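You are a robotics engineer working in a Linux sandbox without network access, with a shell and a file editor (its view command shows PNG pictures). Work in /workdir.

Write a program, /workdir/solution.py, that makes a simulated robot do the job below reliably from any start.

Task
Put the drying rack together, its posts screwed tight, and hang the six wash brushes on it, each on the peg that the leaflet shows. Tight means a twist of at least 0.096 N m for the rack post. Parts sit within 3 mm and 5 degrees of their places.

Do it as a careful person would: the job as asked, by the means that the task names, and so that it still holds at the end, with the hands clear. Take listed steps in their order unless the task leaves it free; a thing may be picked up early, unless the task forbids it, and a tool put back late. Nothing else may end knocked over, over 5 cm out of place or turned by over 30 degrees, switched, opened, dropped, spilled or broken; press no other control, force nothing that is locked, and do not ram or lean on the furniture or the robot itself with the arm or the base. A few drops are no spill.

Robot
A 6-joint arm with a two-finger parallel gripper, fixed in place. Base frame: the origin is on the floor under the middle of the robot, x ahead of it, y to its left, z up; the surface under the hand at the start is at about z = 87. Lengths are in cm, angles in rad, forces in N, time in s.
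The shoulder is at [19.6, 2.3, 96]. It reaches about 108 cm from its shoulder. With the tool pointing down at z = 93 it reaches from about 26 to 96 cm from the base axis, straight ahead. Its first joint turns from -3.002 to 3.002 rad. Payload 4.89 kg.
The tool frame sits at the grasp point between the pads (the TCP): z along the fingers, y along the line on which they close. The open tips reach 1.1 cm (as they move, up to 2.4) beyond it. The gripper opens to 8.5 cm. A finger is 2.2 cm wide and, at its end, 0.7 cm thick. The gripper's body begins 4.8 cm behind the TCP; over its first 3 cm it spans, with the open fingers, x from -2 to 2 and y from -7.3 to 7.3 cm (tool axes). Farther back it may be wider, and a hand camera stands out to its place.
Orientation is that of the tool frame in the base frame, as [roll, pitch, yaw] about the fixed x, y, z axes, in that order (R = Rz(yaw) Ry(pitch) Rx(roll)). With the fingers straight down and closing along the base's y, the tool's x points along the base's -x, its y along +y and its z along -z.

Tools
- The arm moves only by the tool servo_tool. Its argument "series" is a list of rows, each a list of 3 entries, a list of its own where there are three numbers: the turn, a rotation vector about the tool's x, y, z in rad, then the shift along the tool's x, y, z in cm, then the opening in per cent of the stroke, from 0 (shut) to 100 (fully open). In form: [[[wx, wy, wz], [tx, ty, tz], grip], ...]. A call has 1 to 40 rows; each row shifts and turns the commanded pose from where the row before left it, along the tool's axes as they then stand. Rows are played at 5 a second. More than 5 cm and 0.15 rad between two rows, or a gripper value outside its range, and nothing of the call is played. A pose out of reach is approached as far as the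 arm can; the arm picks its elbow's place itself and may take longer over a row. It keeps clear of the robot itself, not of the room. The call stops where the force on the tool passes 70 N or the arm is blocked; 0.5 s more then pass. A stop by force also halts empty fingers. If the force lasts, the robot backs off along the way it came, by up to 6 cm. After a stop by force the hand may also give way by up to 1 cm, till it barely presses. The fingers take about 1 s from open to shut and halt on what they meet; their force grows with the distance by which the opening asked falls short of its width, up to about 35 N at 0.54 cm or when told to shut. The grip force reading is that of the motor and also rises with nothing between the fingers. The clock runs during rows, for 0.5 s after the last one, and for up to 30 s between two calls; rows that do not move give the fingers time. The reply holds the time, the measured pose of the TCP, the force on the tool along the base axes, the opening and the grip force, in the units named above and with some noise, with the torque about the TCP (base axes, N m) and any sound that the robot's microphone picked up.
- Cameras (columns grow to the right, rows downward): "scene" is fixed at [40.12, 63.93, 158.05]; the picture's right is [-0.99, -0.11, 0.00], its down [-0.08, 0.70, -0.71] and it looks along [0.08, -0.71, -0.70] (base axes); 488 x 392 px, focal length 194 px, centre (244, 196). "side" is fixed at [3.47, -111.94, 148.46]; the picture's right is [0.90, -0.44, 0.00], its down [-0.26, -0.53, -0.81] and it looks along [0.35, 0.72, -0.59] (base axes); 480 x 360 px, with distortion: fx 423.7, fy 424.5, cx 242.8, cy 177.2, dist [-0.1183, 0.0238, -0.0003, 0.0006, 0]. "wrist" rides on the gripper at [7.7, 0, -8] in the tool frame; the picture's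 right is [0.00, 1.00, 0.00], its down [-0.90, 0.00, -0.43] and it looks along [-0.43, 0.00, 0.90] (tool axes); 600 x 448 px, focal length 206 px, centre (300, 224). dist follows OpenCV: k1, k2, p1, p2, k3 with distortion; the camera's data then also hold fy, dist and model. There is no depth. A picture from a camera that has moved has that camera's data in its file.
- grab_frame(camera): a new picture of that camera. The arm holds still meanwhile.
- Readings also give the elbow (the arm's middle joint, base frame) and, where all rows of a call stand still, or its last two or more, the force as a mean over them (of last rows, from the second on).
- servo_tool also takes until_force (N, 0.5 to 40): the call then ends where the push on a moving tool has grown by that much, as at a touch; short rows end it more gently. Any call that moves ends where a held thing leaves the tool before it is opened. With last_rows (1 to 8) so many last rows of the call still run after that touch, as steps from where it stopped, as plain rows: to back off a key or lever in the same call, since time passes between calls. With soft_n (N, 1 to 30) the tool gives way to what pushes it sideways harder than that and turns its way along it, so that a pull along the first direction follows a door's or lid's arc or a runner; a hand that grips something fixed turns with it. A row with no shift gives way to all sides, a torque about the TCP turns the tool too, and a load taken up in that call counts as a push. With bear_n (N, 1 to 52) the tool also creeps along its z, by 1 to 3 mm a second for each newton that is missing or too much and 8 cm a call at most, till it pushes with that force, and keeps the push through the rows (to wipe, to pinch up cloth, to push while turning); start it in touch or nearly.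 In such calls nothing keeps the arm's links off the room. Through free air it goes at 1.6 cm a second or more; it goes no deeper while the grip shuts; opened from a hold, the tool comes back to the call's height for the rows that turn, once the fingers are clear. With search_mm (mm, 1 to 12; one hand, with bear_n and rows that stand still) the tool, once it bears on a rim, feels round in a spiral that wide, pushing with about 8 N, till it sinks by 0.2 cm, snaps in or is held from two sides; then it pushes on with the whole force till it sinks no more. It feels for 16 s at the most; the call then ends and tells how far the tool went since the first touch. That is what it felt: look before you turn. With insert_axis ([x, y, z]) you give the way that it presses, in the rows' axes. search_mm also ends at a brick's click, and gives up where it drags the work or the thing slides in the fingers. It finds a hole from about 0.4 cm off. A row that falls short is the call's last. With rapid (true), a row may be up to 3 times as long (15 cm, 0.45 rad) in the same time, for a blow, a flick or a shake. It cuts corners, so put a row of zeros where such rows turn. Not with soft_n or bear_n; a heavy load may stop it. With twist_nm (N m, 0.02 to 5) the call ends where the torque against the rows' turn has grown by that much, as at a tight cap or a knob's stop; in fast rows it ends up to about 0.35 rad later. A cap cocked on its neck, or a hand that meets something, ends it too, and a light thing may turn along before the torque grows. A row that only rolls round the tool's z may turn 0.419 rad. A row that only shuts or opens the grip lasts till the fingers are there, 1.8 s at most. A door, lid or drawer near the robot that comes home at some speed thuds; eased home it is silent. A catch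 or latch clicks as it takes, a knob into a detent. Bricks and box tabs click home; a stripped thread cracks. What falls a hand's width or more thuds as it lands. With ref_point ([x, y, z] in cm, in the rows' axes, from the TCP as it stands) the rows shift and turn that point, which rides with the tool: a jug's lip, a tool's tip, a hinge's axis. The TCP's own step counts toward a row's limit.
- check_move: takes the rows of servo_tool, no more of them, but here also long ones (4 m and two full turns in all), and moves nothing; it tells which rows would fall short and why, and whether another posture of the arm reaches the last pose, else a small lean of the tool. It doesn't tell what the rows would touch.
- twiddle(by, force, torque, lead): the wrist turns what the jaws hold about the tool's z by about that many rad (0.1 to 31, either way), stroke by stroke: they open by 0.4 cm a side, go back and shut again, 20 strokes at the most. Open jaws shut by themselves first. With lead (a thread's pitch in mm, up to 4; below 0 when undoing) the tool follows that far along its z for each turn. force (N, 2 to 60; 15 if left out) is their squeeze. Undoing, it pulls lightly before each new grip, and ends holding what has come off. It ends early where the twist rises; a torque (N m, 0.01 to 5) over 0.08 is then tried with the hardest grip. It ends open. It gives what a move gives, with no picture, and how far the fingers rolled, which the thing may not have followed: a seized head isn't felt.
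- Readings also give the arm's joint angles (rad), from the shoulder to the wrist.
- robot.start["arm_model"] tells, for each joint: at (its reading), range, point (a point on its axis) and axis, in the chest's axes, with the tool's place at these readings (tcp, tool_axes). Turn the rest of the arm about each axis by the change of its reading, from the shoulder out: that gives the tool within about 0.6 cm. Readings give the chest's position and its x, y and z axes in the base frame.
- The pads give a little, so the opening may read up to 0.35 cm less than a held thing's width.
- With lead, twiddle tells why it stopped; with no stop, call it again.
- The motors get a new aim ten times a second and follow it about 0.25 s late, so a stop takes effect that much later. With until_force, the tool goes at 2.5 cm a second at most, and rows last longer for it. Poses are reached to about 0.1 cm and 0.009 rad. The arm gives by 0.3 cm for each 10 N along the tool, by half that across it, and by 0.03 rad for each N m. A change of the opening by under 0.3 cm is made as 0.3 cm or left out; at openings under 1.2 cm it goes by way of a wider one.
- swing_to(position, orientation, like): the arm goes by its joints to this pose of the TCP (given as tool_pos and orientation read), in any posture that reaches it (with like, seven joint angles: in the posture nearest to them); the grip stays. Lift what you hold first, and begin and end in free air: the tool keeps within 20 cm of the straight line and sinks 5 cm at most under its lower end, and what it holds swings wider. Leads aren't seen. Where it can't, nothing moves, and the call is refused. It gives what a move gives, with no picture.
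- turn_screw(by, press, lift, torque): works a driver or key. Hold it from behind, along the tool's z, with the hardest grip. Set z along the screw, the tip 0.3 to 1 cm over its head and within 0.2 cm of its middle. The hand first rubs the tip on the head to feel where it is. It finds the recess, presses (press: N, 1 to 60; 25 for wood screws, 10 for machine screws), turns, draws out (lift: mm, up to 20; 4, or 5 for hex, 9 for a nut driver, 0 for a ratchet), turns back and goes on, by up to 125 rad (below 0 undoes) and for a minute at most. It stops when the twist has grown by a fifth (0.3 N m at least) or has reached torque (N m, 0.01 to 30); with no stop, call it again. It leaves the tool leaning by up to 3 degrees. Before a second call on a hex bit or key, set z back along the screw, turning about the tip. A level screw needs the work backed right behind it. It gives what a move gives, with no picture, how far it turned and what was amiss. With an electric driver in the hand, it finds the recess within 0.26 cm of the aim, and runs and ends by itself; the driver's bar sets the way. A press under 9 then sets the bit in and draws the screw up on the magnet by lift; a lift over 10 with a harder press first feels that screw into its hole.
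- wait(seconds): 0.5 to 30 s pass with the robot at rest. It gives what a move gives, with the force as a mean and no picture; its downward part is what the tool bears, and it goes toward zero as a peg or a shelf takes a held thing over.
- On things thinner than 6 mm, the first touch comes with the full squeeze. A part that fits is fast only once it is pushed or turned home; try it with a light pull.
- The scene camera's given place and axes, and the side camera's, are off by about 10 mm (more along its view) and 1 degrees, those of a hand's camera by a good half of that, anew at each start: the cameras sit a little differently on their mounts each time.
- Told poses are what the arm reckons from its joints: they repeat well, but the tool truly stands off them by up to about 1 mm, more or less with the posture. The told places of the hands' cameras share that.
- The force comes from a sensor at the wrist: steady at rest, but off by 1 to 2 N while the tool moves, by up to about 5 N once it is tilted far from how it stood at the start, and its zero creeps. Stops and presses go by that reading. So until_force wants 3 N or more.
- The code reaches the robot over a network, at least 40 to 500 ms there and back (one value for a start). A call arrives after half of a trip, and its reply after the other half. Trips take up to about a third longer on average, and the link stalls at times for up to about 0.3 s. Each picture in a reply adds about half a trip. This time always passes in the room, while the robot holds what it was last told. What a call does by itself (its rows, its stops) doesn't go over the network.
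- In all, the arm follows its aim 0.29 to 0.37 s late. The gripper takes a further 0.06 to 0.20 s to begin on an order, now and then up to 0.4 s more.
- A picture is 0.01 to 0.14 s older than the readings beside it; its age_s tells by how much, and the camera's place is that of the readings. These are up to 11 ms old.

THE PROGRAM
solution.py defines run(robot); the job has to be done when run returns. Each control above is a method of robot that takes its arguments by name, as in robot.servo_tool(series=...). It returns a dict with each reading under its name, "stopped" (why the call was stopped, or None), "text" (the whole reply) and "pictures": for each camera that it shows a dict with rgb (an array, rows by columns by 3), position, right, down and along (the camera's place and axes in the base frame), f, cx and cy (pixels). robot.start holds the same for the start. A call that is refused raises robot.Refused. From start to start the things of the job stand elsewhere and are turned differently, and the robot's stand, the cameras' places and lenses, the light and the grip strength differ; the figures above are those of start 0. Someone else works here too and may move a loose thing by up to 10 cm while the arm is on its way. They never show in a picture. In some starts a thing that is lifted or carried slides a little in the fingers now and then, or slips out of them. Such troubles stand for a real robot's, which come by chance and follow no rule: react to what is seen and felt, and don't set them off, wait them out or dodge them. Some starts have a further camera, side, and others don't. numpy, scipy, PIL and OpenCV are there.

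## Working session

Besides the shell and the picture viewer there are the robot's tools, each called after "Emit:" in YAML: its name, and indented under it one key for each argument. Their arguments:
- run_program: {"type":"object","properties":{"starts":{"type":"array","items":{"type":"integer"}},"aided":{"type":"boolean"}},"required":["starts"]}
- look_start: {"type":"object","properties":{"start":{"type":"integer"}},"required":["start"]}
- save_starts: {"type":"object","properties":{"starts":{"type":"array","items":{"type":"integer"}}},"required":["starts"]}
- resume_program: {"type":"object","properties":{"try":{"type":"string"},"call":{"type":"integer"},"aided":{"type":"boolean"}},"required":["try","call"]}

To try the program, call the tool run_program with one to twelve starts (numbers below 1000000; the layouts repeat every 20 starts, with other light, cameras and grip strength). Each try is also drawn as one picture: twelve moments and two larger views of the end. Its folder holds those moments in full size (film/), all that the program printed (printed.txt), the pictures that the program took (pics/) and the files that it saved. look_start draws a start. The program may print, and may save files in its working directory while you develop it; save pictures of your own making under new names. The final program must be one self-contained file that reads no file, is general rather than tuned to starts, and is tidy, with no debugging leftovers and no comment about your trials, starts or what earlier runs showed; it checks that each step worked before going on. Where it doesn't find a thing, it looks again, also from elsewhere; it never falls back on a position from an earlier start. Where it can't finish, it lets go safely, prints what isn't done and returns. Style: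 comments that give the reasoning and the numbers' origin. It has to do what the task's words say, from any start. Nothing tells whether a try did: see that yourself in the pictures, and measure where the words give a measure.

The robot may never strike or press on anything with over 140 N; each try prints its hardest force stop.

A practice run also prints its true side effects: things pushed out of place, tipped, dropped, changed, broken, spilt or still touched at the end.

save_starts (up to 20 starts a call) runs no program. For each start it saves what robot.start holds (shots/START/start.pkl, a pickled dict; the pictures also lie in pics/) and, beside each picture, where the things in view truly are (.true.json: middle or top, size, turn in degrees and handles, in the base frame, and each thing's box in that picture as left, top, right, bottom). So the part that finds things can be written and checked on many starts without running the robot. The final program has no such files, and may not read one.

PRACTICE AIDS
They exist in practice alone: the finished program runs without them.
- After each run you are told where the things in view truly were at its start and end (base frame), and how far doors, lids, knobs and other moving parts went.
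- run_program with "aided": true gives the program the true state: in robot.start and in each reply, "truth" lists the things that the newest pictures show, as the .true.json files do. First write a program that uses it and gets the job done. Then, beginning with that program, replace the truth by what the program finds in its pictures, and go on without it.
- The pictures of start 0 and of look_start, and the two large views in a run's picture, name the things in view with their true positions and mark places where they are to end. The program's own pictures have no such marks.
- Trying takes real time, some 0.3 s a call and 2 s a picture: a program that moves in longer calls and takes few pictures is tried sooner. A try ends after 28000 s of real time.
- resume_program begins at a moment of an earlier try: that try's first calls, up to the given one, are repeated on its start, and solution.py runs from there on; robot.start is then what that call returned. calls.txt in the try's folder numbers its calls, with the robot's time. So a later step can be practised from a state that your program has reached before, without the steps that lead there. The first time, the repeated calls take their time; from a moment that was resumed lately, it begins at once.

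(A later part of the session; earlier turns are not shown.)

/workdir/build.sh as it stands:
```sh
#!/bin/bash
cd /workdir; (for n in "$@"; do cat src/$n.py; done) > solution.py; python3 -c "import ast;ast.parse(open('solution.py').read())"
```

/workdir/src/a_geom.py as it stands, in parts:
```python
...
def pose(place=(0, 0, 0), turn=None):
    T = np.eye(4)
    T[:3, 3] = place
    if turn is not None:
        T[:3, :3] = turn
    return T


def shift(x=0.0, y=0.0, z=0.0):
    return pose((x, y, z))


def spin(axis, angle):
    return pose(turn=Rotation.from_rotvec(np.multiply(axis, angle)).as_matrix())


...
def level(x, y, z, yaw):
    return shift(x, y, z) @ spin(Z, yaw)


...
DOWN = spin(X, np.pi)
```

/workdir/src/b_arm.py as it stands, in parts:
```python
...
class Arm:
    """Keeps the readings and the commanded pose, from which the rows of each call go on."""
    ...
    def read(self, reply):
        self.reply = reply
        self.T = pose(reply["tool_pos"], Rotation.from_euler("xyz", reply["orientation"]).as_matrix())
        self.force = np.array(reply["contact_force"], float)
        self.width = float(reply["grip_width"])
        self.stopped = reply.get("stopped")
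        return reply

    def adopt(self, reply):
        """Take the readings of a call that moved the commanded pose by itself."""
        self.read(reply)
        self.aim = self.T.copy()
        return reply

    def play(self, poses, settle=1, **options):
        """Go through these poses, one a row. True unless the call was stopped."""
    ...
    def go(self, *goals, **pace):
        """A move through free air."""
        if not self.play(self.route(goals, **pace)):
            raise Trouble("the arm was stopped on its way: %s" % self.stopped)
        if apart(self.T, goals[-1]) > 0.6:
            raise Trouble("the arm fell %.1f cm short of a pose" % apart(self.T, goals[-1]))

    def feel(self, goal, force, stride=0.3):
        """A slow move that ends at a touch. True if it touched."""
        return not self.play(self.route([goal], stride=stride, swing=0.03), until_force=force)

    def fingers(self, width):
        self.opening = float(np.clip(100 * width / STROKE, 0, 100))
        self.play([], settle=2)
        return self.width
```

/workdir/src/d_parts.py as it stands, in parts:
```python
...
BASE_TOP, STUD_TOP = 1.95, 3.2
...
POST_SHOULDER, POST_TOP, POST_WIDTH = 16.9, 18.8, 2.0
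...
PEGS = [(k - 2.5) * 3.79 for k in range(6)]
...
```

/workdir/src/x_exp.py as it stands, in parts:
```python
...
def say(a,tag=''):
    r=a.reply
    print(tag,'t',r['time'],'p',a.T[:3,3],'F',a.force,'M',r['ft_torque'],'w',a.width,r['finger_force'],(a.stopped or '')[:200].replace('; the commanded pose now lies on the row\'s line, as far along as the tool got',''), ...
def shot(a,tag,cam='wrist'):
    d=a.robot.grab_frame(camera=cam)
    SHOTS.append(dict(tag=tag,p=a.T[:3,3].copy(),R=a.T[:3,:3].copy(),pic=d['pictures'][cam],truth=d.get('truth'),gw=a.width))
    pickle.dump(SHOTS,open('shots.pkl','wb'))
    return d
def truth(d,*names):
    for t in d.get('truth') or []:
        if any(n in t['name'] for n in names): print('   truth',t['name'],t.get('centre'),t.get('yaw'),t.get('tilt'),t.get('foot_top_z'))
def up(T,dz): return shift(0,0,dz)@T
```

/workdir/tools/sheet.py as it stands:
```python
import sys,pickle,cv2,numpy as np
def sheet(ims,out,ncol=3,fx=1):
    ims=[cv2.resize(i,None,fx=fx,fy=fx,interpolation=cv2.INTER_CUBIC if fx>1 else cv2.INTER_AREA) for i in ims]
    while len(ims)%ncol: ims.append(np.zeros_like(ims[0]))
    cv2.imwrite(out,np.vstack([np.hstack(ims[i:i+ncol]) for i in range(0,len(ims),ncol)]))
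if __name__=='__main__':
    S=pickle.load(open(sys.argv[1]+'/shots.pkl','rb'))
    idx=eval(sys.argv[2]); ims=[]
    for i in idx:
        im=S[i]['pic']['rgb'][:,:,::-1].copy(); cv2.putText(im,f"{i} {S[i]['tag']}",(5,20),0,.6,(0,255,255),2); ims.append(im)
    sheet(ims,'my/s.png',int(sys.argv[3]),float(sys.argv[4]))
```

Emit:
resume_program:
  try: "006_start0"
  call: 59
  aided: true

```text
start 0: the program crashed; ended at 330 s after 28 calls; force stops 0; side effects: none; picture: runs/007_start0/film.png
truly, at the start (base frame, cm): drying rack base middle [46.4, -61.9, 88.6], turned -89.0 degrees; drip dish middle [36.7, -56.6, 87.8], turned -89.0 degrees; drip dish middle [36.4, -69.5, 87.8], turned -88.0 degrees; peg rail middle [27.7, -60.9, 87.8], turned -86.0 degrees; red wash brush middle [30.3, -35.8, 88.5], turned -87.0 degrees; yellow wash brush middle [29.9, -23.5, 88.5], turned -87.0 degrees; green wash brush middle [31.1, -44.0, 88.5], turned -87.0 degrees; blue wash brush middle [30.5, -27.6, 88.5], turned -87.0 degrees; white wash brush middle [31.3, -39.8, 88.5], turned -87.0 degrees; black wash brush middle [31.1, -31.6, 88.5], turned -87.0 degrees; rack post middle [47.8, -29.8, 97.6], turned -86.0 degrees; rack post middle [48.2, -36.2, 97.6], turned -86.0 degrees; brush rest middle [31.4, -33.7, 87.6], turned -87.0 degrees; post holder middle [48.0, -33.0, 88.1], turned -86.0 degrees; lid middle [62.0, -29.0, 103.7], turned -180.0 degrees
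truly, at the end (base frame, cm): drying rack base middle [46.4, -61.9, 88.6], turned -89.0 degrees; drip dish middle [44.7, -56.1, 89.1], turned -89.0 degrees; drip dish middle [44.8, -67.7, 89.1], turned -89.0 degrees; peg rail middle [27.7, -60.9, 87.8], turned -86.0 degrees; red wash brush middle [30.3, -35.8, 88.5], turned -87.0 degrees; yellow wash brush middle [29.9, -23.5, 88.5], turned -87.0 degrees; green wash brush middle [31.1, -44.0, 88.5], turned -87.0 degrees; blue wash brush middle [30.5, -27.6, 88.5], turned -87.0 degrees; white wash brush middle [31.3, -39.8, 88.5], turned -87.0 degrees; black wash brush middle [31.1, -31.6, 88.5], turned -87.0 degrees; rack post middle [48.8, -54.3, 98.5], turned -115.0 degrees; rack post middle [49.0, -69.5, 98.4], turned 57.0 degrees; art cupboard drawer middle [42.7, -55.0, 73.9], slid to 0.0 (shut 0.0, open 44.5); dropper middle [40.0, -83.0, 87.7], turned -160.0 degrees; brush rest middle [31.4, -33.7, 87.6], turned -87.0 degrees; post holder middle [48.0, -33.0, 88.1], turned -86.0 degrees
truly, parts that move: art cupboard drawer slides from 0 (shut) to 445 (open) mm: 0 at the start, 0 to 0 on the way, 0 at the end
'mean force', [0.32, -0.43, -1.2])]
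   truth rack post [47.8, -29.8, 101.1] -86.0 0 [91.7, 110.5]
   truth rack post [49.0, -69.5, 98.4] 57.0 0 [89.0, 107.8]
   truth post holder [48.0, -33.0, 88.1] -86.0 0 [87.0, 89.3]
over t 237.2 p [ 48.76 -54.32 106.46] F [ 0.9 -0.5 -0.3] M [0.07, 0.13, 0.02] w 2.0 35.3  []
[ 48.712 -54.287 104.68 ]
   truth rack post [48.7, -54.3, 100.1] -86.0 0 [90.7, 109.5]
   truth rack post [49.0, -69.5, 98.4] 57.0 0 [89.0, 107.8]
   truth post holder [48.0, -33.0, 88.1] -86.0 0 [87.0, 89.3]
post down t 240.7 p [ 48.82 -54.28 105.14] F [0.1 0.4 0.9] M [0.05, 0.01, 0.02] w 2.0 35.2 stopped in row 14: the force on the tool changed by as much as was asked []
   gap 0.45999999999999375
   truth rack post [48.8, -54.3, 98.8] -86.0 0 [89.4, 108.2]
   truth rack post [49.0, -69.5, 98.4] 57.0 0 [89.0, 107.8]
   truth post holder [48.0, -33.0, 88.1] -86.0 0 [87.0, 89.3]
time: 306.8
tool_pos: [48.83, -54.26, 104.97]
orientation: [3.136, 0.01, -0.517]
contact_force: [0.6, -0.1, -0.1]
mean force: [0.47, -0.15, 0.08]
ft_torque: [0.01, 0.08, -0.01]
grip_width: 2.96
finger_force: 0.1
joint angles: [-1.094, 0.466, 0.0, 1.225, 1.686, 1.581, 2.564]
elbow: [15.4, -16.7, 134.01]
chest position: [-0.0, 0.02, 95.99]
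chest axes: [[1.0, 0.0, 0.0], [0.0, 1.0, 0.0], [0.0, 0.0, 1.0]]
fingers rolled: 19.373
strokes: 7
   gap 0.28999999999999204
   truth drying rack base [46.4, -61.9, 88.6] -89.0 0 [87.0, 90.2]
   truth rack post [48.8, -54.3, 98.5] -115.0 0 [89.1, 107.9]
   truth rack post [49.0, -69.5, 98.4] 57.0 0 [89.0, 107.8]
   truth post holder [48.0, -33.0, 88.1] -86.0 0 [87.0, 89.3]
at rail t 326.7 p [ 29.26 -60.8   89.63] F [0.  0.  0.4] M [0.0, 0.0, 0.01] w 4.03 0.0  []
rail grip t 328.4 p [ 29.26 -60.8   89.64] F [ 0.1 -0.1  0.2] M [-0.09, -0.01, 0.02] w 2.41 34.3  [('mean force', [0.07, 0.17, 0.71])]
Traceback (most recent call last):
  File "solution.py", line 639, in run
    a.go(up(G,3),stride=.5); a.play([],settle=3); say(a,'lifted'); shot(a,'rail held')
    ~~~~^^^^^^^^^^^^^^^^^^^
  File "solution.py", line 230, in go
    raise Trouble("the arm was stopped on its way: %s" % self.stopped)
<run_path>.Trouble: the arm was stopped on its way: stopped in row 6: the held thing left the tool; the commanded pose is now the measured one
```

```bash
cd /workdir && head -8 runs/007_start0/printed.txt | cut -c1-600; python3 tools/sheet.py runs/007_start0 "[1,2,3,4,5,6]" 3 1; cat runs/007_start0/calls.txt | tail -30
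```

```text
['stopped', 'text', 'time', 'tool_pos', 'orientation', 'contact_force', 'mean force', 'ft_torque', 'grip_width', 'finger_force', 'joint angles', 'elbow', 'chest position', 'chest axes', 'fingers rolled', 'strokes', 'truth', 'pictures', 'arm_model']
post grip t 229.6 p [ 47.8  -29.85 103.94] F [ 0.4 -0.5  0.1] M [0.06, 0.05, 0.01] w 2.0 34.3  [('mean force', [0.51, -0.4, 0.45])]
lifted t 233.2 p [ 47.79 -29.82 107.39] F [ 0.3 -0.5 -1.2] M [0.06, 0.05, -0.01] w 2.0 34.9  [('mean force', [0.32, -0.43, -1.2])]
   truth rack post [47.8, -29.8, 101.1] -86.0 0 [91.7, 110.5]
   truth rack post [49.0, -69.5, 98.4] 57.0 0 [89.0, 107.8]
   truth post holder [48.0, -33.0, 88.1] -86.0 0 [87.0, 89.3]
over t 237.2 p [ 48.76 -54.32 106.46] F [ 0.9 -0.5 -0.3] M [0.07, 0.13, 0.02] w 2.0 35.3  []
[ 48.712 -54.287 104.68 ]
58 203.4 s grab_frame
59 215.8 s twiddle
60 217.4 s servo_tool
61 218.9 s servo_tool
62 224.6 s servo_tool
63 226.1 s servo_tool
64 227.8 s servo_tool
65 227.9 s grab_frame
66 229.6 s servo_tool
67 231.9 s servo_tool
68 233.2 s servo_tool
69 233.3 s grab_frame
70 236.1 s servo_tool
71 237.2 s servo_tool
72 237.2 s grab_frame
73 240.7 s servo_tool
74 240.8 s grab_frame
75 306.8 s twiddle
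76 306.8 s grab_frame
77 308.4 s servo_tool
78 309.9 s servo_tool
79 311.2 s servo_tool
80 319.9 s servo_tool
81 321.8 s servo_tool
82 324.1 s servo_tool
83 324.2 s grab_frame
84 326.7 s servo_tool
85 328.4 s servo_tool
86 328.5 s grab_frame
87 330.2 s servo_tool
```

View /workdir/my/s.png

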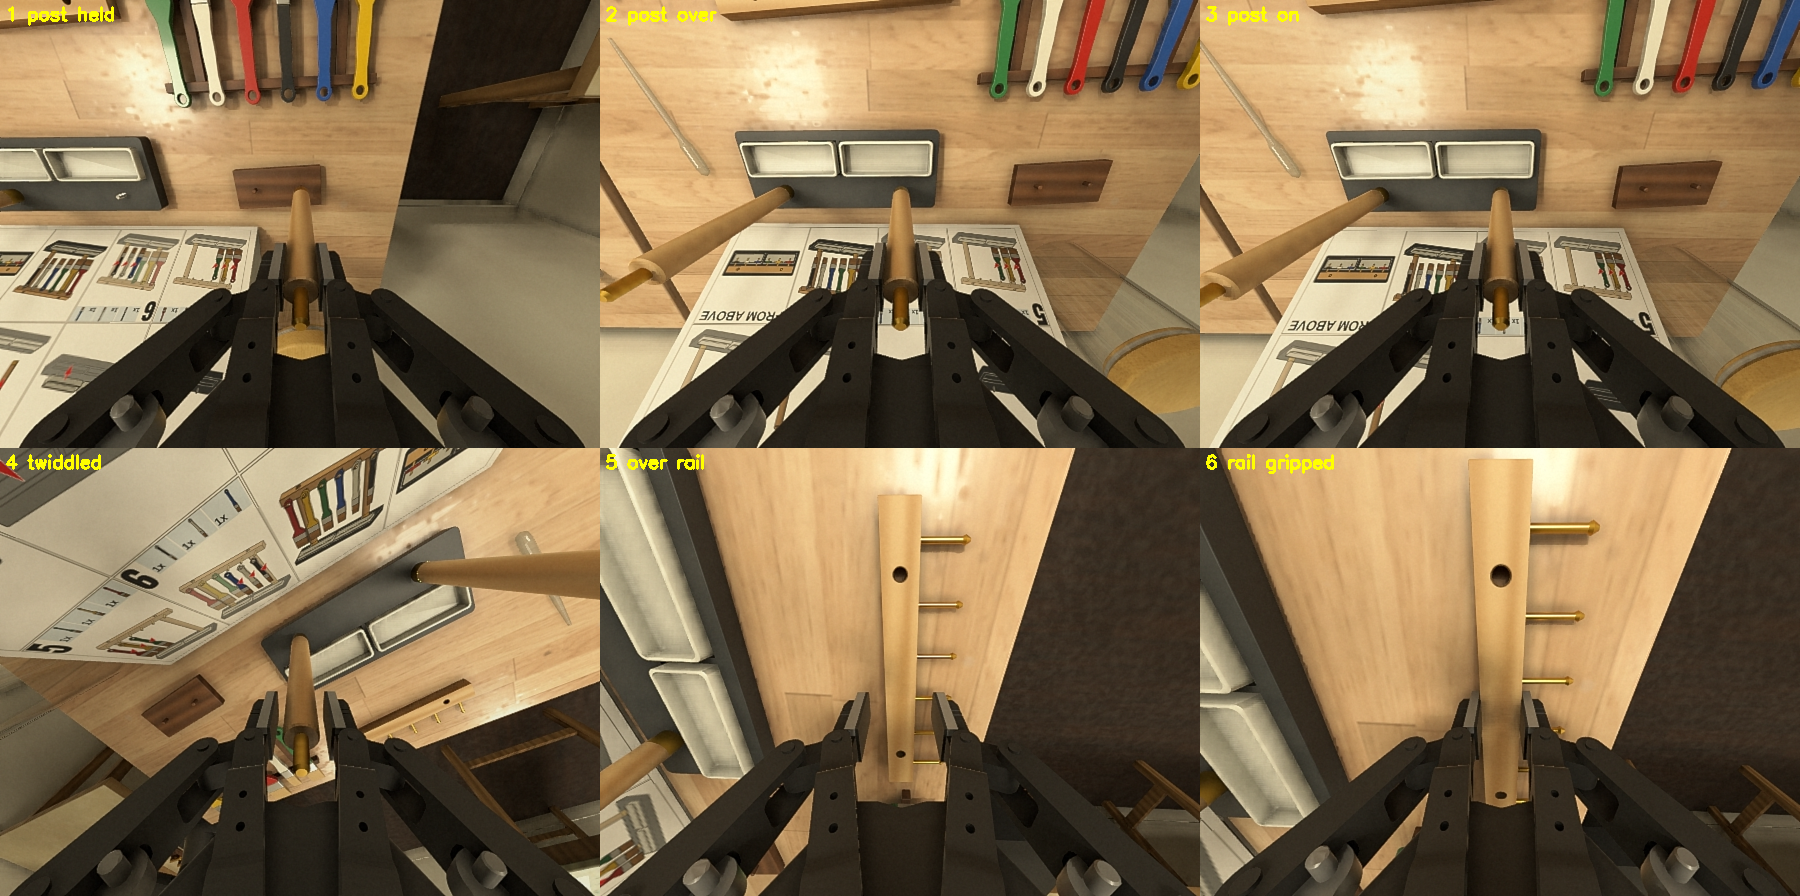

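View /workdir/runs/007_start0/film.png

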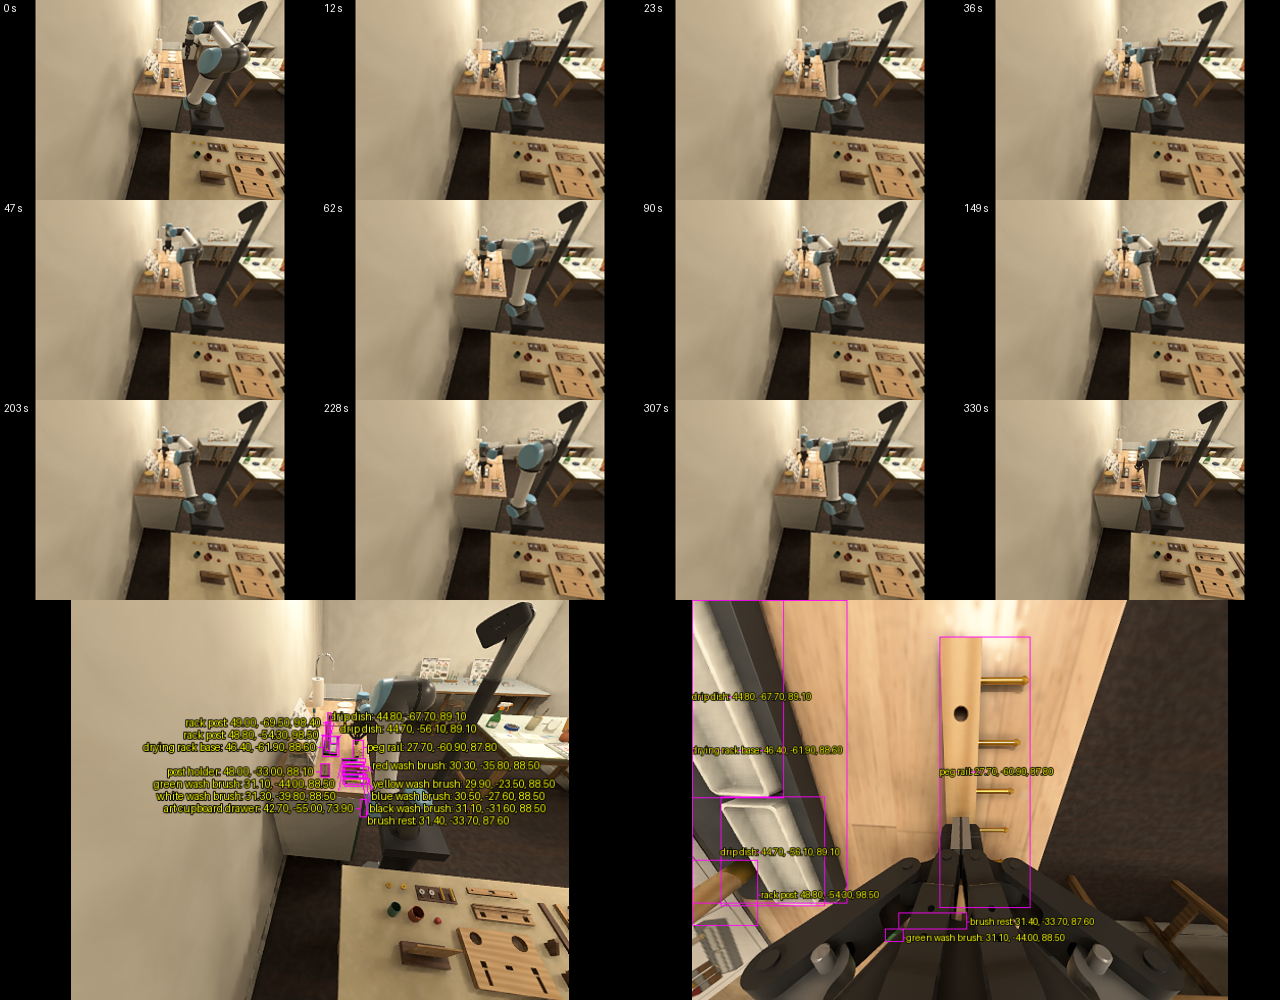

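```bash
cd /workdir && cat > src/y3.py <<'EOF'
def run(robot):
    a=Arm(robot)
    B=level(46.425,-61.922,87.03,np.radians(-89.15))
    for i in range(3):
        r=a.adopt(robot.twiddle(by=12,force=25,torque=0.14,lead=1.0)); say(a,'tw'); truth(shot(a,'twiddled'),'post')
        if a.stopped: break
    a.fingers(4.5); a.go(up(a.aim,8))
    # rail
    R=level(29.299,-60.847,87.03,np.radians(-86.23))
    hold=shift(0,0,0.3+2.35)@DOWN
    G=R@hold
    a.fingers(4.0)
    a.go(up(G,24))
    for i in range(3):
        a.fingers(4.0); a.go(up(G,4)); shot(a,'over rail'); a.go(G,stride=.5); say(a,'at rail'); a.fingers(0); say(a,'rail grip')
        try: a.go(up(G,4),stride=.5); break
        except Trouble as e: say(a,'slip'); truth(shot(a,'slip'),'rail')
    a.play([],settle=3); say(a,'lifted'); truth(shot(a,'rail held'),'rail')
    P=B@shift(0,2.4,BASE_TOP+POST_SHOULDER)@hold
    a.go(up(G,23)); a.go(up(P,4)); shot(a,'rail over'); a.go(up(P,2.4)); say(a,'over'); truth(shot(a,'rail over2'),'rail')
    a.feel(up(P,-.2),5,.1); say(a,'rail down'); print('   gap',a.T[2,3]-P[2,3]); truth(shot(a,'rail on'),'rail')
    a.feel(up(P,-.8),15,.05); say(a,'rail pushed'); print('   gap',a.T[2,3]-P[2,3]); truth(shot(a,'rail on'),'rail')
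    a.feel(up(P,.5),4,.05); say(a,'rail pulled'); print('   gap',a.T[2,3]-P[2,3]); truth(shot(a,'rail pulled'),'rail')
    a.feel(up(P,-.8),12,.05); say(a,'rail pushed'); print('   gap',a.T[2,3]-P[2,3])
    a.fingers(4.0); a.go(up(P,6)); truth(shot(a,'rail put'),'rail','base','post')
EOF
./build.sh a_geom b_arm c_vision d_parts x_exp y3
```

```text
(no output)
```

Emit:
resume_program:
  try: "007_start0"
  call: 75
  aided: true

```text
start 0: the program ran to its end; ended at 394 s after 29 calls; force stops 0; side effects: none; picture: runs/008_start0/film.png
truly, at the start (base frame, cm): drying rack base middle [46.4, -61.9, 88.6], turned -89.0 degrees; drip dish middle [36.7, -56.6, 87.8], turned -89.0 degrees; drip dish middle [36.4, -69.5, 87.8], turned -88.0 degrees; peg rail middle [27.7, -60.9, 87.8], turned -86.0 degrees; red wash brush middle [30.3, -35.8, 88.5], turned -87.0 degrees; yellow wash brush middle [29.9, -23.5, 88.5], turned -87.0 degrees; green wash brush middle [31.1, -44.0, 88.5], turned -87.0 degrees; blue wash brush middle [30.5, -27.6, 88.5], turned -87.0 degrees; white wash brush middle [31.3, -39.8, 88.5], turned -87.0 degrees; black wash brush middle [31.1, -31.6, 88.5], turned -87.0 degrees; rack post middle [47.8, -29.8, 97.6], turned -86.0 degrees; rack post middle [48.2, -36.2, 97.6], turned -86.0 degrees; brush rest middle [31.4, -33.7, 87.6], turned -87.0 degrees; post holder middle [48.0, -33.0, 88.1], turned -86.0 degrees; lid middle [62.0, -29.0, 103.7], turned -180.0 degrees
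truly, at the end (base frame, cm): drying rack base middle [46.4, -61.9, 88.6], turned -89.0 degrees; drip dish middle [44.7, -56.1, 89.1], turned -89.0 degrees; drip dish middle [44.8, -67.7, 89.1], turned -89.0 degrees; peg rail middle [47.3, -61.8, 106.6], turned -89.0 degrees; red wash brush middle [30.3, -35.8, 88.5], turned -87.0 degrees; yellow wash brush middle [29.9, -23.5, 88.5], turned -87.0 degrees; green wash brush middle [31.1, -44.0, 88.5], turned -87.0 degrees; blue wash brush middle [30.5, -27.6, 88.5], turned -87.0 degrees; white wash brush middle [31.3, -39.8, 88.5], turned -87.0 degrees; black wash brush middle [31.1, -31.6, 88.5], turned -87.0 degrees; rack post middle [48.8, -54.3, 98.4], turned -76.0 degrees; rack post middle [49.0, -69.5, 98.4], turned 57.0 degrees; drying rack leaflet middle [64.0, -57.5, 100.3], turned -90.0 degrees; dropper middle [40.0, -83.0, 87.7], turned -160.0 degrees; lid middle [62.0, -29.0, 103.7], turned -180.0 degrees; post holder middle [48.0, -33.0, 88.1], turned -86.0 degrees
truly, parts that move: art cupboard drawer slides from 0 (shut) to 445 (open) mm: 0 at the start, 0 to 0 on the way, 0 at the end
tw t 343.9 p [ 48.81 -54.32 104.96] F [ 0.2 -0.1  0.4] M [0.03, 0.02, -0.01] w 2.96 0.1 the twist at the wrist rose to the torque asked for [('mean force', [0.38, -0.13, 0.42]), ('fingers rolled', 5.306), ('strokes', 4)]
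   truth rack post [48.8, -54.3, 98.4] -76.0 0 [89.0, 107.8]
   truth rack post [49.0, -69.5, 98.4] 57.0 0 [89.0, 107.8]
   truth post holder [48.0, -33.0, 88.1] -86.0 0 [87.0, 89.3]
at rail t 361.6 p [ 29.36 -60.92  89.76] F [ 0.8 -0.2  0.6] M [0.02, 0.11, 0.02] w 3.97 0.1  []
rail grip t 363.2 p [ 29.36 -60.91  89.77] F [0.5 0.  0.7] M [-0.08, 0.06, 0.02] w 2.41 34.8  [('mean force', [0.67, -0.13, 0.87])]
lifted t 367.0 p [ 29.37 -60.9   93.71] F [ 0.2  0.1 -1.2] M [-0.04, 0.05, -0.01] w 2.41 35.1  [('mean force', [0.17, 0.1, -1.06])]
   truth peg rail [27.8, -60.9, 91.7] -86.0 0 [90.9, 92.6]
over t 372.9 p [ 48.86 -61.85 110.93] F [ 0.3 -0.2 -0.3] M [0.03, 0.04, 0.01] w 2.41 34.7  []
   truth peg rail [47.3, -61.8, 109.0] -89.0 0 [108.2, 109.8]
rail down t 379.2 p [ 48.87 -61.93 108.58] F [0.1 0.2 0.6] M [-0.14, 0.01, 0.03] w 2.41 34.8 stopped in row 28: the force on the tool changed by as much as was asked []
   gap 0.04999999999999716
   truth peg rail [47.3, -61.9, 106.6] -89.0 0 [105.8, 107.4]
rail pushed t 383.3 p [ 48.86 -61.96 108.57] F [ 0.5 -0.3  1. ] M [-0.1, 0.04, 0.04] w 2.41 34.8 stopped in row 17: the force on the tool changed by as much as was asked []
   gap 0.03999999999999204
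   truth peg rail [47.3, -61.9, 106.6] -89.0 0 [105.8, 107.4]
rail pulled t 386.6 p [ 48.89 -61.86 108.93] F [ 0.3 -1.3 -0.2] M [0.03, 0.03, 0.0] w 2.41 34.3 stopped in row 11: the force on the tool changed by as much as was asked []
   gap 0.4000000000000057
   truth peg rail [47.3, -61.8, 107.0] -89.0 1 [106.1, 107.9]
rail pushed t 391.6 p [ 48.88 -61.89 108.58] F [ 0.7 -0.5  0.7] M [-0.1, 0.09, 0.01] w 2.41 34.8 stopped in row 22: the force on the tool changed by as much as was asked []
   gap 0.04999999999999716
   truth drying rack base [46.4, -61.9, 88.6] -89.0 0 [87.0, 90.2]
   truth peg rail [47.3, -61.8, 106.6] -89.0 0 [105.8, 107.4]
   truth rack post [48.8, -54.3, 98.4] -76.0 0 [89.0, 107.8]
   truth rack post [49.0, -69.5, 98.4] 57.0 0 [89.0, 107.8]
   truth post holder [48.0, -33.0, 88.1] -86.0 0 [87.0, 89.3]
```

```bash
cd /workdir && tail -3 runs/008_start0/calls.txt; cat > src/y4.py <<'EOF'
def run(robot):
    a=Arm(robot)
    B=level(46.425,-61.922,87.03,np.radians(-89.15))
    R=B@shift(0,2.4,BASE_TOP+POST_SHOULDER)
    eyes=dict(red=(36.944,-35.482), yellow=(36.366,-23.18), green=(37.311,-43.673), blue=(36.55,-27.275), white=(37.119,-39.581), black=(36.742,-31.37))
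    hold=shift(-4.5,0,-0.5)@spin(Y,np.radians(20))@DOWN@shift(0,0,-2.39)
    hang=pose(turn=np.c_[Z,-X,-Y])
    a.fingers(2.8)
    first=True
    for k,(c,e) in enumerate(eyes.items()):
        T=level(*e,88.55,np.radians(2.67)); G=T@hold
        if first: a.go(pose((30,-40,116),G[:3,:3])); first=False
        a.go(up(G,10)); shot(a,'high '+c); a.go(up(G,3)); shot(a,'over '+c); a.go(G,stride=.5); say(a,'at'); a.fingers(0); say(a,'grip'); shot(a,'gripped')
        try: a.go(up(G,3),stride=.5)
        except Trouble as ex:
            say(a,'slip'); truth(shot(a,'slip'),c); a.fingers(2.8); continue
        truth(shot(a,'lifted'),c)
        def H(out,dz=0): return R@shift(PEGS[k],-1.2-out,0.8+dz)@hang@hold
        a.go(up(G,10),H(17),H(6)); say(a,'front'); truth(shot(a,'front'),c)
        a.go(H(4),stride=.5); truth(shot(a,'near'),c)
        a.feel(H(1.55),3,.2); say(a,'on'); truth(shot(a,'on'),c)
        a.go(H(1.55,-.22),stride=.1); say(a,'down'); 
        a.fingers(2.6); truth(shot(a,'open'),c)
        a.go(H(6,-.22),stride=1); truth(shot(a,'back'),c)
        a.go(H(17)); a.fingers(2.8)
        a.go(up(G,10))
    a.go(H(12,3)); truth(shot(a,'end'),'brush')
EOF
./build.sh a_geom b_arm c_vision d_parts x_exp y4
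```

```text
102 393.1 s servo_tool
103 394.4 s servo_tool
104 394.4 s grab_frame
```

Emit:
resume_program:
  try: "008_start0"
  call: 103
  aided: true

```text
start 0: the program crashed; ended at 554 s after 105 calls; force stops 0; side effects: none; picture: runs/009_start0/film.png
truly, at the start (base frame, cm): drying rack base middle [46.4, -61.9, 88.6], turned -89.0 degrees; drip dish middle [36.7, -56.6, 87.8], turned -89.0 degrees; drip dish middle [36.4, -69.5, 87.8], turned -88.0 degrees; peg rail middle [27.7, -60.9, 87.8], turned -86.0 degrees; red wash brush middle [30.3, -35.8, 88.5], turned -87.0 degrees; yellow wash brush middle [29.9, -23.5, 88.5], turned -87.0 degrees; green wash brush middle [31.1, -44.0, 88.5], turned -87.0 degrees; blue wash brush middle [30.5, -27.6, 88.5], turned -87.0 degrees; white wash brush middle [31.3, -39.8, 88.5], turned -87.0 degrees; black wash brush middle [31.1, -31.6, 88.5], turned -87.0 degrees; rack post middle [47.8, -29.8, 97.6], turned -86.0 degrees; rack post middle [48.2, -36.2, 97.6], turned -86.0 degrees; brush rest middle [31.4, -33.7, 87.6], turned -87.0 degrees; post holder middle [48.0, -33.0, 88.1], turned -86.0 degrees; lid middle [62.0, -29.0, 103.7], turned -180.0 degrees
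truly, at the end (base frame, cm): drying rack base middle [46.4, -61.9, 88.6], turned -89.0 degrees; drip dish middle [44.7, -56.1, 89.1], turned -89.0 degrees; drip dish middle [44.8, -67.7, 89.1], turned -89.0 degrees; peg rail middle [47.3, -61.9, 106.6], turned -89.0 degrees; red wash brush middle [46.2, -52.3, 99.6], turned -88.0 degrees; yellow wash brush middle [46.4, -56.2, 99.8], turned -88.0 degrees; green wash brush middle [46.3, -59.9, 100.0], turned -88.0 degrees; blue wash brush middle [46.4, -63.9, 100.2], turned -90.0 degrees; white wash brush middle [38.9, -67.5, 89.1], turned -89.0 degrees; black wash brush middle [31.1, -31.6, 88.5], turned -87.0 degrees; rack post middle [48.8, -54.3, 98.4], turned -76.0 degrees; rack post middle [49.0, -69.5, 98.4], turned 57.0 degrees; dropper middle [40.0, -83.0, 87.7], turned -160.0 degrees; drying rack leaflet middle [64.0, -57.5, 100.3], turned -90.0 degrees; art cupboard drawer middle [42.7, -55.0, 73.9], slid to 0.0 (shut 0.0, open 44.5); brush rest middle [31.4, -33.7, 87.6], turned -87.0 degrees
truly, parts that move: art cupboard drawer slides from 0 (shut) to 445 (open) mm: 0 at the start, 0 to 0 on the way, 0 at the end
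-87.0 90 [91.2, 91.9]
front t 488.2 p [ 39.82 -60.03 103.06] F [ 3.1 -2.6 -1.9] M [0.07, -0.1, 0.33] w 1.36 34.4  []
   truth green wash brush [41.5, -60.0, 100.2] -89.0 0 [93.0, 107.3]
   truth green wash brush [43.6, -60.0, 100.1] -89.0 0 [93.0, 107.3]
on t 493.6 p [ 44.35 -60.02 102.91] F [ 3.8 -2.6 -2.2] M [0.08, -0.11, 0.34] w 1.36 34.8  []
   truth green wash brush [46.1, -60.0, 100.0] -89.0 0 [92.9, 107.2]
down t 495.2 p [ 44.34 -60.05 102.86] F [ 3.9 -2.4  1.2] M [0.07, -0.13, 0.32] w 1.36 34.3  []
   truth green wash brush [46.2, -59.9, 100.0] -88.0 2 [92.8, 107.1]
   truth green wash brush [46.3, -59.9, 100.0] -88.0 2 [92.8, 107.1]
at t 511.7 p [ 32.95 -27.45  90.22] F [-0.1  1.2  0.6] M [-0.18, -0.04, 0.08] w 2.64 0.1  []
grip t 513.2 p [ 32.95 -27.45  90.23] F [-0.1  1.2  0.8] M [-0.21, -0.03, 0.07] w 1.36 34.8  [('mean force', [0.03, 1.21, 0.7])]
   truth blue wash brush [30.4, -27.6, 91.6] -87.0 90 [91.2, 91.9]
front t 521.5 p [ 39.92 -63.87 103.02] F [ 3.3 -2.9 -1.6] M [0.08, -0.04, 0.36] w 1.36 34.7  []
   truth blue wash brush [41.6, -63.8, 100.5] -89.0 0 [93.5, 107.4]
   truth blue wash brush [43.6, -63.8, 100.5] -89.0 0 [93.5, 107.4]
on t 527.0 p [ 44.38 -63.78 102.98] F [ 3.6 -3.2 -2.2] M [0.12, -0.13, 0.4] w 1.36 34.4  []
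   truth blue wash brush [46.1, -63.8, 100.4] -89.0 0 [93.5, 107.4]
down t 528.6 p [ 44.38 -63.79 102.72] F [ 3.6 -2.6 -1.6] M [0.08, -0.06, 0.34] w 1.36 34.7  []
   truth blue wash brush [46.4, -63.8, 100.2] -90.0 3 [93.2, 107.1]
   truth blue wash brush [46.3, -63.9, 100.2] -90.0 2 [93.2, 107.1]
at t 545.1 p [ 33.46 -39.73  90.28] F [-0.1  0.8  0.7] M [-0.14, -0.06, 0.07] w 2.64 0.0  []
grip t 546.8 p [ 33.46 -39.73  90.28] F [-0.4  1.1  0.6] M [-0.17, -0.08, 0.08] w 1.39 34.3  [('mean force', [-0.18, 0.83, 0.71])]
   truth white wash brush [31.3, -39.8, 91.5] -87.0 90 [91.2, 91.9]
Traceback (most recent call last):
  File "solution.py", line 633, in run
    a.go(up(G,10),H(17),H(6)); say(a,'front'); truth(shot(a,'front'),c)
    ~~~~^^^^^^^^^^^^^^^^^^^^^
  File "solution.py", line 230, in go
    raise Trouble("the arm was stopped on its way: %s" % self.stopped)
<run_path>.Trouble: the arm was stopped on its way: stopped in row 23: the held thing left the tool; the commanded pose is now the measured one
```

```bash
cd /workdir && head -42 runs/009_start0/printed.txt | cut -c1-200; python3 tools/sheet.py runs/009_start0 "[0,1,2,3,4,5,6,7,8]" 3 1
```

```text
at t 411.4 p [ 33.3  -35.7   90.23] F [-0.1  1.2  0.4] M [-0.16, -0.02, 0.09] w 2.81 0.0  []
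grip t 412.9 p [ 33.31 -35.7   90.22] F [-0.2  1.1  0.4] M [-0.17, -0.04, 0.09] w 1.36 34.8  [('mean force', [-0.18, 1.21, 0.48])]
   truth red wash brush [30.3, -35.8, 91.6] -87.0 90 [91.2, 91.9]
front t 421.1 p [ 39.76 -52.52 103.04] F [ 4.  -2.6 -2.2] M [0.07, -0.09, 0.32] w 1.36 34.8  []
   truth red wash brush [41.4, -52.5, 100.0] -89.0 0 [92.5, 107.6]
   truth red wash brush [43.4, -52.5, 100.0] -89.0 0 [92.4, 107.6]
on t 426.5 p [ 44.26 -52.5  102.95] F [ 3.5 -2.6 -2.5] M [0.09, -0.14, 0.34] w 1.36 34.5  []
   truth red wash brush [45.9, -52.5, 99.9] -89.0 0 [92.3, 107.4]
down t 428.1 p [ 44.26 -52.5  102.72] F [ 3.9 -2.3 -1.7] M [0.08, -0.09, 0.3] w 1.36 35.3  []
   truth red wash brush [45.9, -52.4, 99.7] -89.0 1 [92.1, 107.3]
   truth red wash brush [45.9, -52.4, 99.7] -89.0 1 [92.1, 107.3]
at t 444.4 p [ 32.73 -23.34  90.27] F [0.1 1.6 0.5] M [-0.23, 0.01, 0.09] w 2.64 0.1  []
grip t 445.9 p [ 32.73 -23.34  90.28] F [0.  1.4 0.7] M [-0.23, -0.02, 0.1] w 1.36 34.8  [('mean force', [-0.09, 1.39, 0.61])]
   truth yellow wash brush [29.9, -23.5, 91.5] -87.0 90 [91.2, 91.9]
front t 454.1 p [ 39.84 -56.32 103.01] F [ 3.9 -3.1 -2. ] M [0.1, -0.08, 0.39] w 1.36 34.4  []
   truth yellow wash brush [41.6, -56.3, 100.2] -89.0 0 [92.8, 107.5]
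   truth yellow wash brush [43.5, -56.3, 100.2] -89.0 0 [92.8, 107.5]
on t 459.9 p [ 44.33 -56.27 102.94] F [ 3.7 -2.7 -1.8] M [0.08, -0.07, 0.33] w 1.36 35.1  []
   truth yellow wash brush [46.1, -56.2, 100.1] -89.0 0 [92.8, 107.5]
down t 461.5 p [ 44.34 -56.24 102.76] F [ 3.9 -2.9 -1.7] M [0.09, -0.05, 0.36] w 1.36 35.2  []
   truth yellow wash brush [46.1, -56.1, 99.9] -89.0 1 [92.5, 107.2]
   truth yellow wash brush [46.1, -56.1, 99.9] -89.0 1 [92.5, 107.2]
at t 478.6 p [ 33.71 -43.87  90.24] F [-0.1  1.2  0.5] M [-0.18, -0.03, 0.09] w 2.64 0.0  []
grip t 480.1 p [ 33.71 -43.87  90.25] F [0.  1.  0.5] M [-0.15, -0.01, 0.08] w 1.36 34.6  [('mean force', [-0.06, 1.14, 0.57])]
   truth green wash brush [31.1, -44.0, 91.5] -87.0 90 [91.2, 91.9]
front t 488.2 p [ 39.82 -60.03 103.06] F [ 3.1 -2.6 -1.9] M [0.07, -0.1, 0.33] w 1.36 34.4  []
   truth green wash brush [41.5, -60.0, 100.2] -89.0 0 [93.0, 107.3]
   truth green wash brush [43.6, -60.0, 100.1] -89.0 0 [93.0, 107.3]
on t 493.6 p [ 44.35 -60.02 102.91] F [ 3.8 -2.6 -2.2] M [0.08, -0.11, 0.34] w 1.36 34.8  []
   truth green wash brush [46.1, -60.0, 100.0] -89.0 0 [92.9, 107.2]
down t 495.2 p [ 44.34 -60.05 102.86] F [ 3.9 -2.4  1.2] M [0.07, -0.13, 0.32] w 1.36 34.3  []
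   truth green wash brush [46.2, -59.9, 100.0] -88.0 2 [92.8, 107.1]
   truth green wash brush [46.3, -59.9, 100.0] -88.0 2 [92.8, 107.1]
at t 511.7 p [ 32.95 -27.45  90.22] F [-0.1  1.2  0.6] M [-0.18, -0.04, 0.08] w 2.64 0.1  []
grip t 513.2 p [ 32.95 -27.45  90.23] F [-0.1  1.2  0.8] M [-0.21, -0.03, 0.07] w 1.36 34.8  [('mean force', [0.03, 1.21, 0.7])]
   truth blue wash brush [30.4, -27.6, 91.6] -87.0 90 [91.2, 91.9]
front t 521.5 p [ 39.92 -63.87 103.02] F [ 3.3 -2.9 -1.6] M [0.08, -0.04, 0.36] w 1.36 34.7  []
   truth blue wash brush [41.6, -63.8, 100.5] -89.0 0 [93.5, 107.4]
   truth blue wash brush [43.6, -63.8, 100.5] -89.0 0 [93.5, 107.4]
on t 527.0 p [ 44.38 -63.78 102.98] F [ 3.6 -3.2 -2.2] M [0.12, -0.13, 0.4] w 1.36 34.4  []
   truth blue wash brush [46.1, -63.8, 100.4] -89.0 0 [93.5, 107.4]
down t 528.6 p [ 44.38 -63.79 102.72] F [ 3.6 -2.6 -1.6] M [0.08, -0.06, 0.34] w 1.36 34.7  []
```

View /workdir/my/s.png

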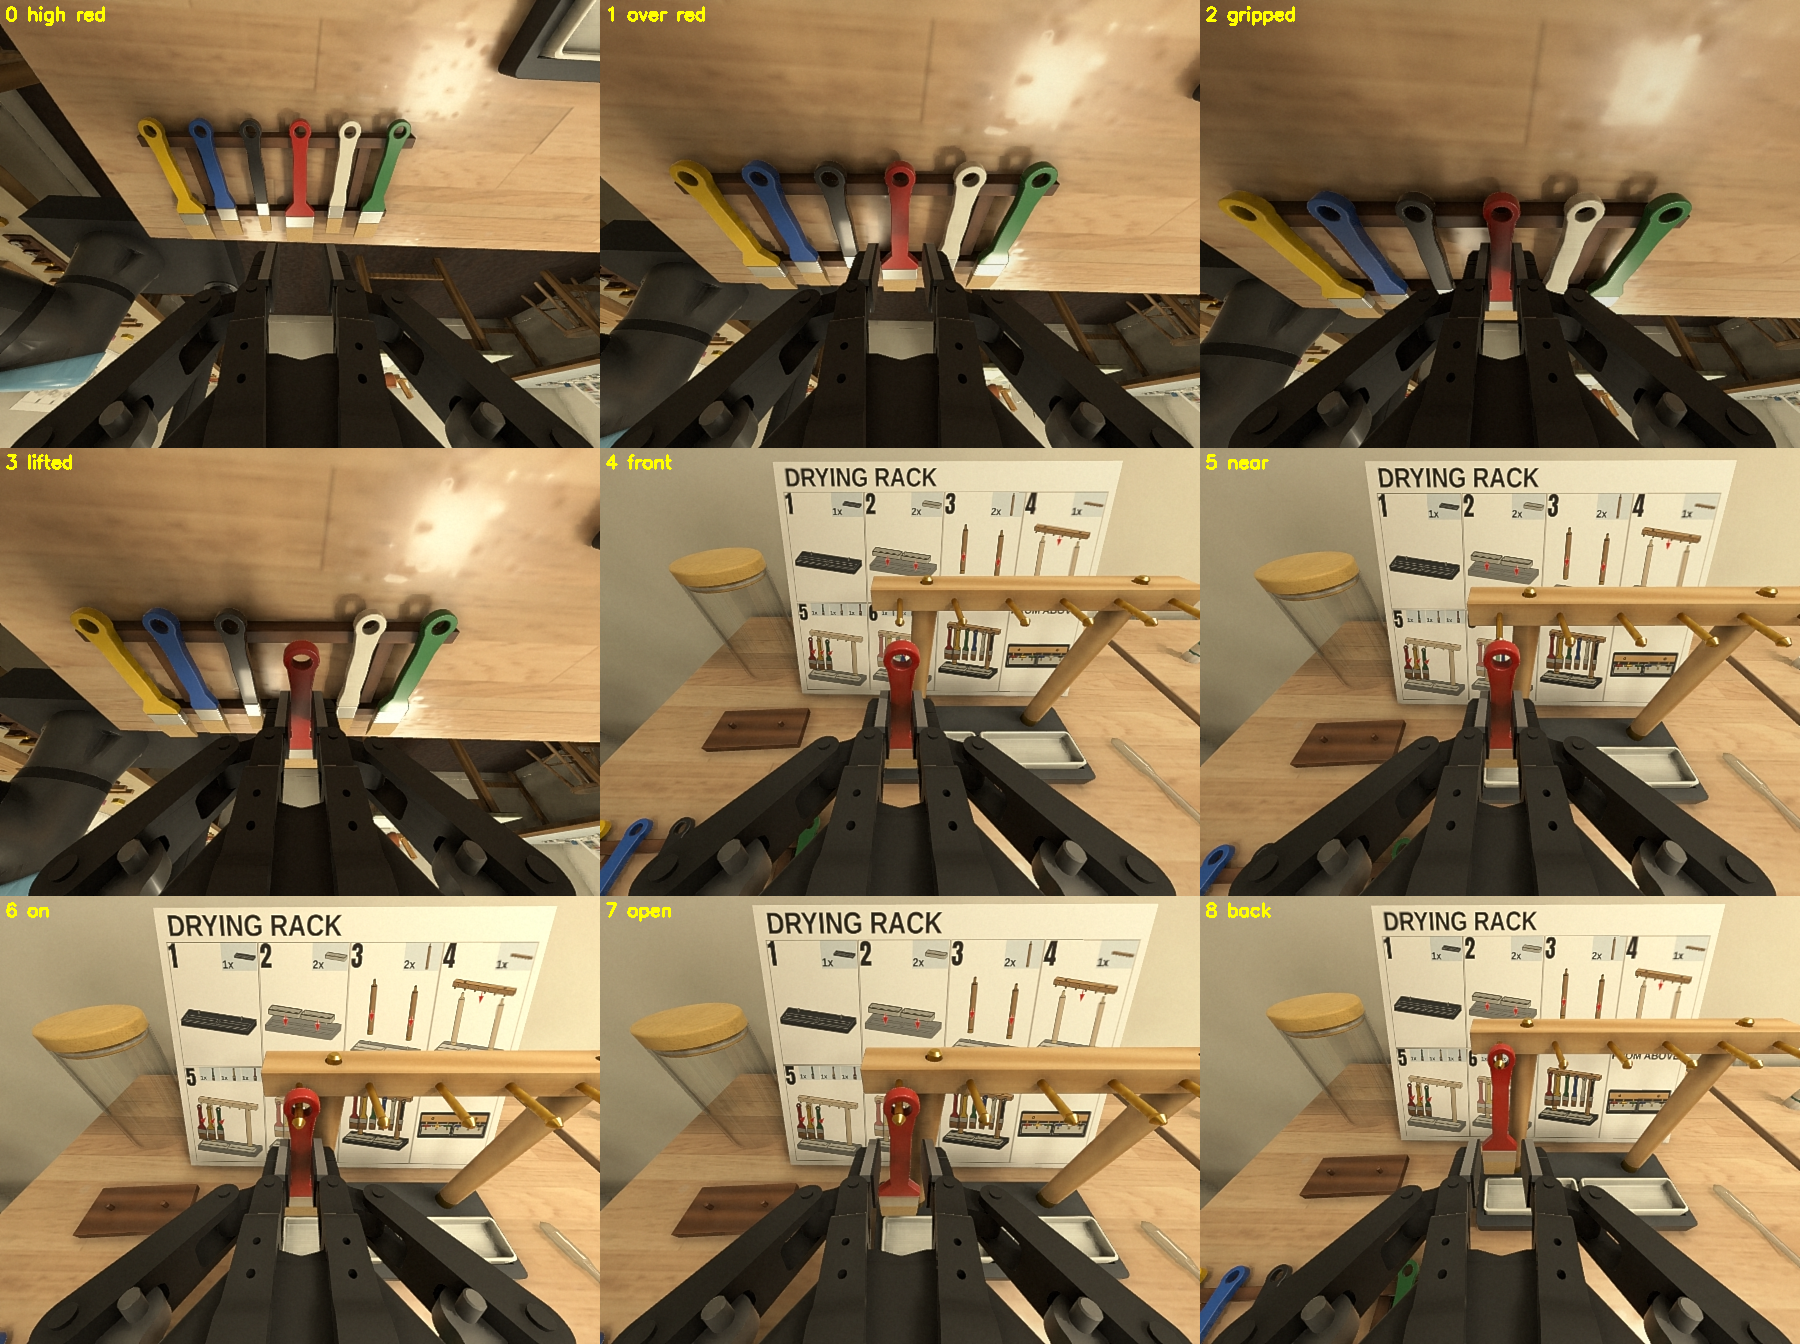

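View /workdir/runs/009_start0/film.png

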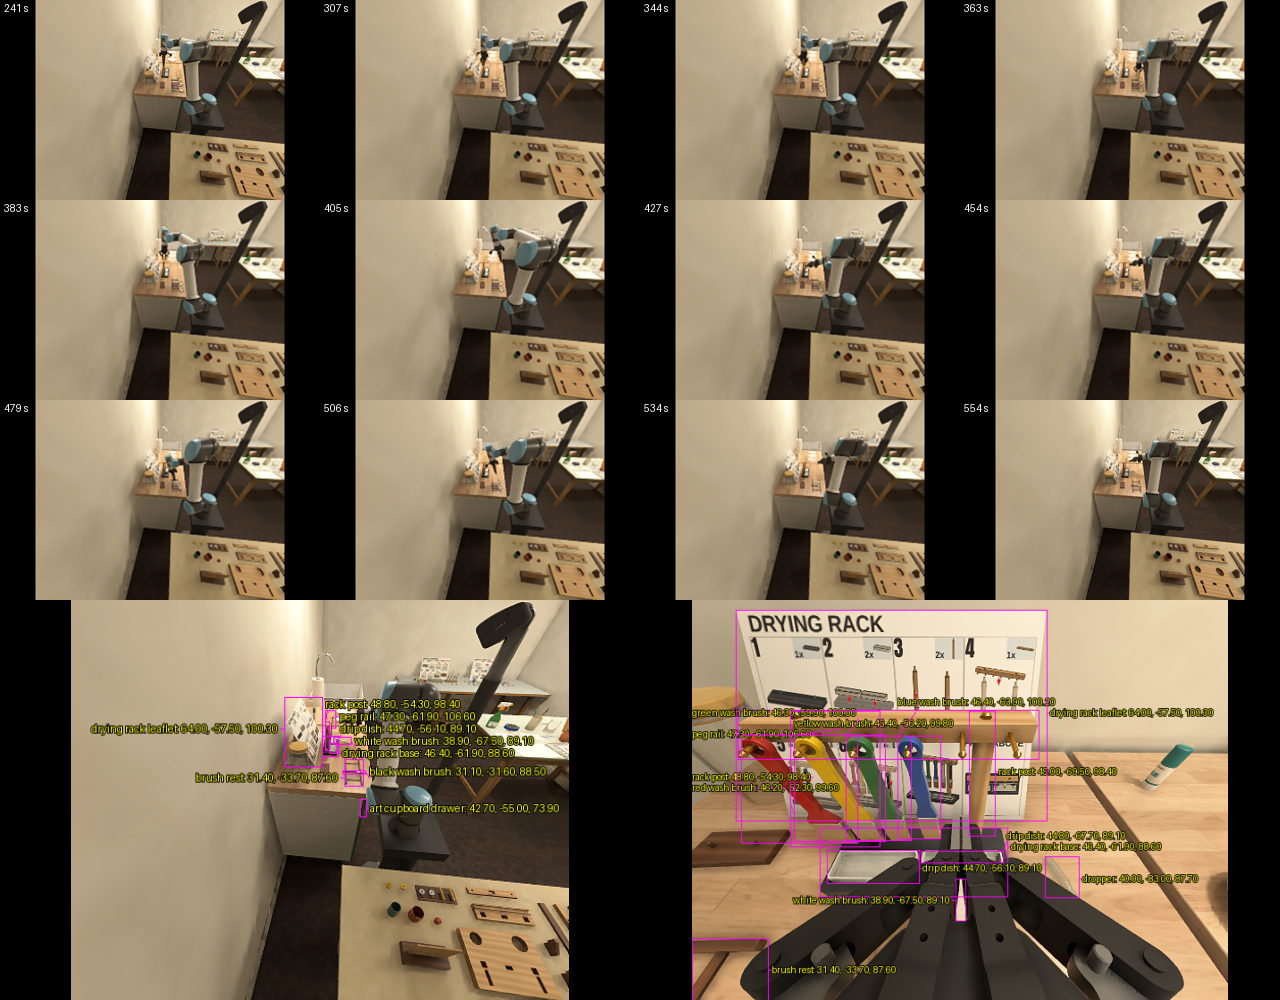

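```bash
cd /workdir && tail -3 runs/009_start0/calls.txt; cat > src/y5.py <<'EOF'
def run(robot):
    a=Arm(robot)
    B=level(46.425,-61.922,87.03,np.radians(-89.15))
    R=B@shift(0,2.4,BASE_TOP+POST_SHOULDER)
    hold=shift(-4.5,0,-0.5)@spin(Y,np.radians(20))@DOWN@shift(0,0,-2.39)
    hang=pose(turn=np.c_[Z,-X,-Y])
    def H(x,out,dz=0): return R@shift(x,-1.2-out,0.8+dz)@hang@hold
    a.opening=0
    a.go(H(5,12)); a.fingers(8.5)
    for i in range(3):
        a.go(H(-4,8,-3)); truth(shot(a,'hang'),'brush','rail'); a.read(robot.wait(seconds=30))
    a.go(H(4,8,-3)); truth(shot(a,'hang'),'white')
    a.go(H(-10,8,0)); shot(a,'hang')
    def L(x,y,z,yaw,tilt=0): return B@shift(x,y,z)@spin(Z,np.radians(yaw))@spin(Y,np.radians(-tilt))@DOWN
    a.go(H(0,16,10))
    a.go(L(0,-14,28,-90)); shot(a,'over')
    a.go(L(0,-14,28,0)); shot(a,'over')
    a.go(L(0,-10,16,0)); truth(shot(a,'over'),'white')
    a.go(L(3,-10,8,0)); shot(a,'over')
    a.go(L(5,-12,8,-90)); shot(a,'over')
    a.go(L(5,-14,28,-90)); a.go(L(-4,0,25,-90)); shot(a,'top')
    a.go(L(-14,-4,25,-90)); shot(a,'top')
EOF
./build.sh a_geom b_arm c_vision d_parts x_exp y5
```

```text
206 549.0 s servo_tool
207 549.1 s grab_frame
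208 554.4 s servo_tool
```

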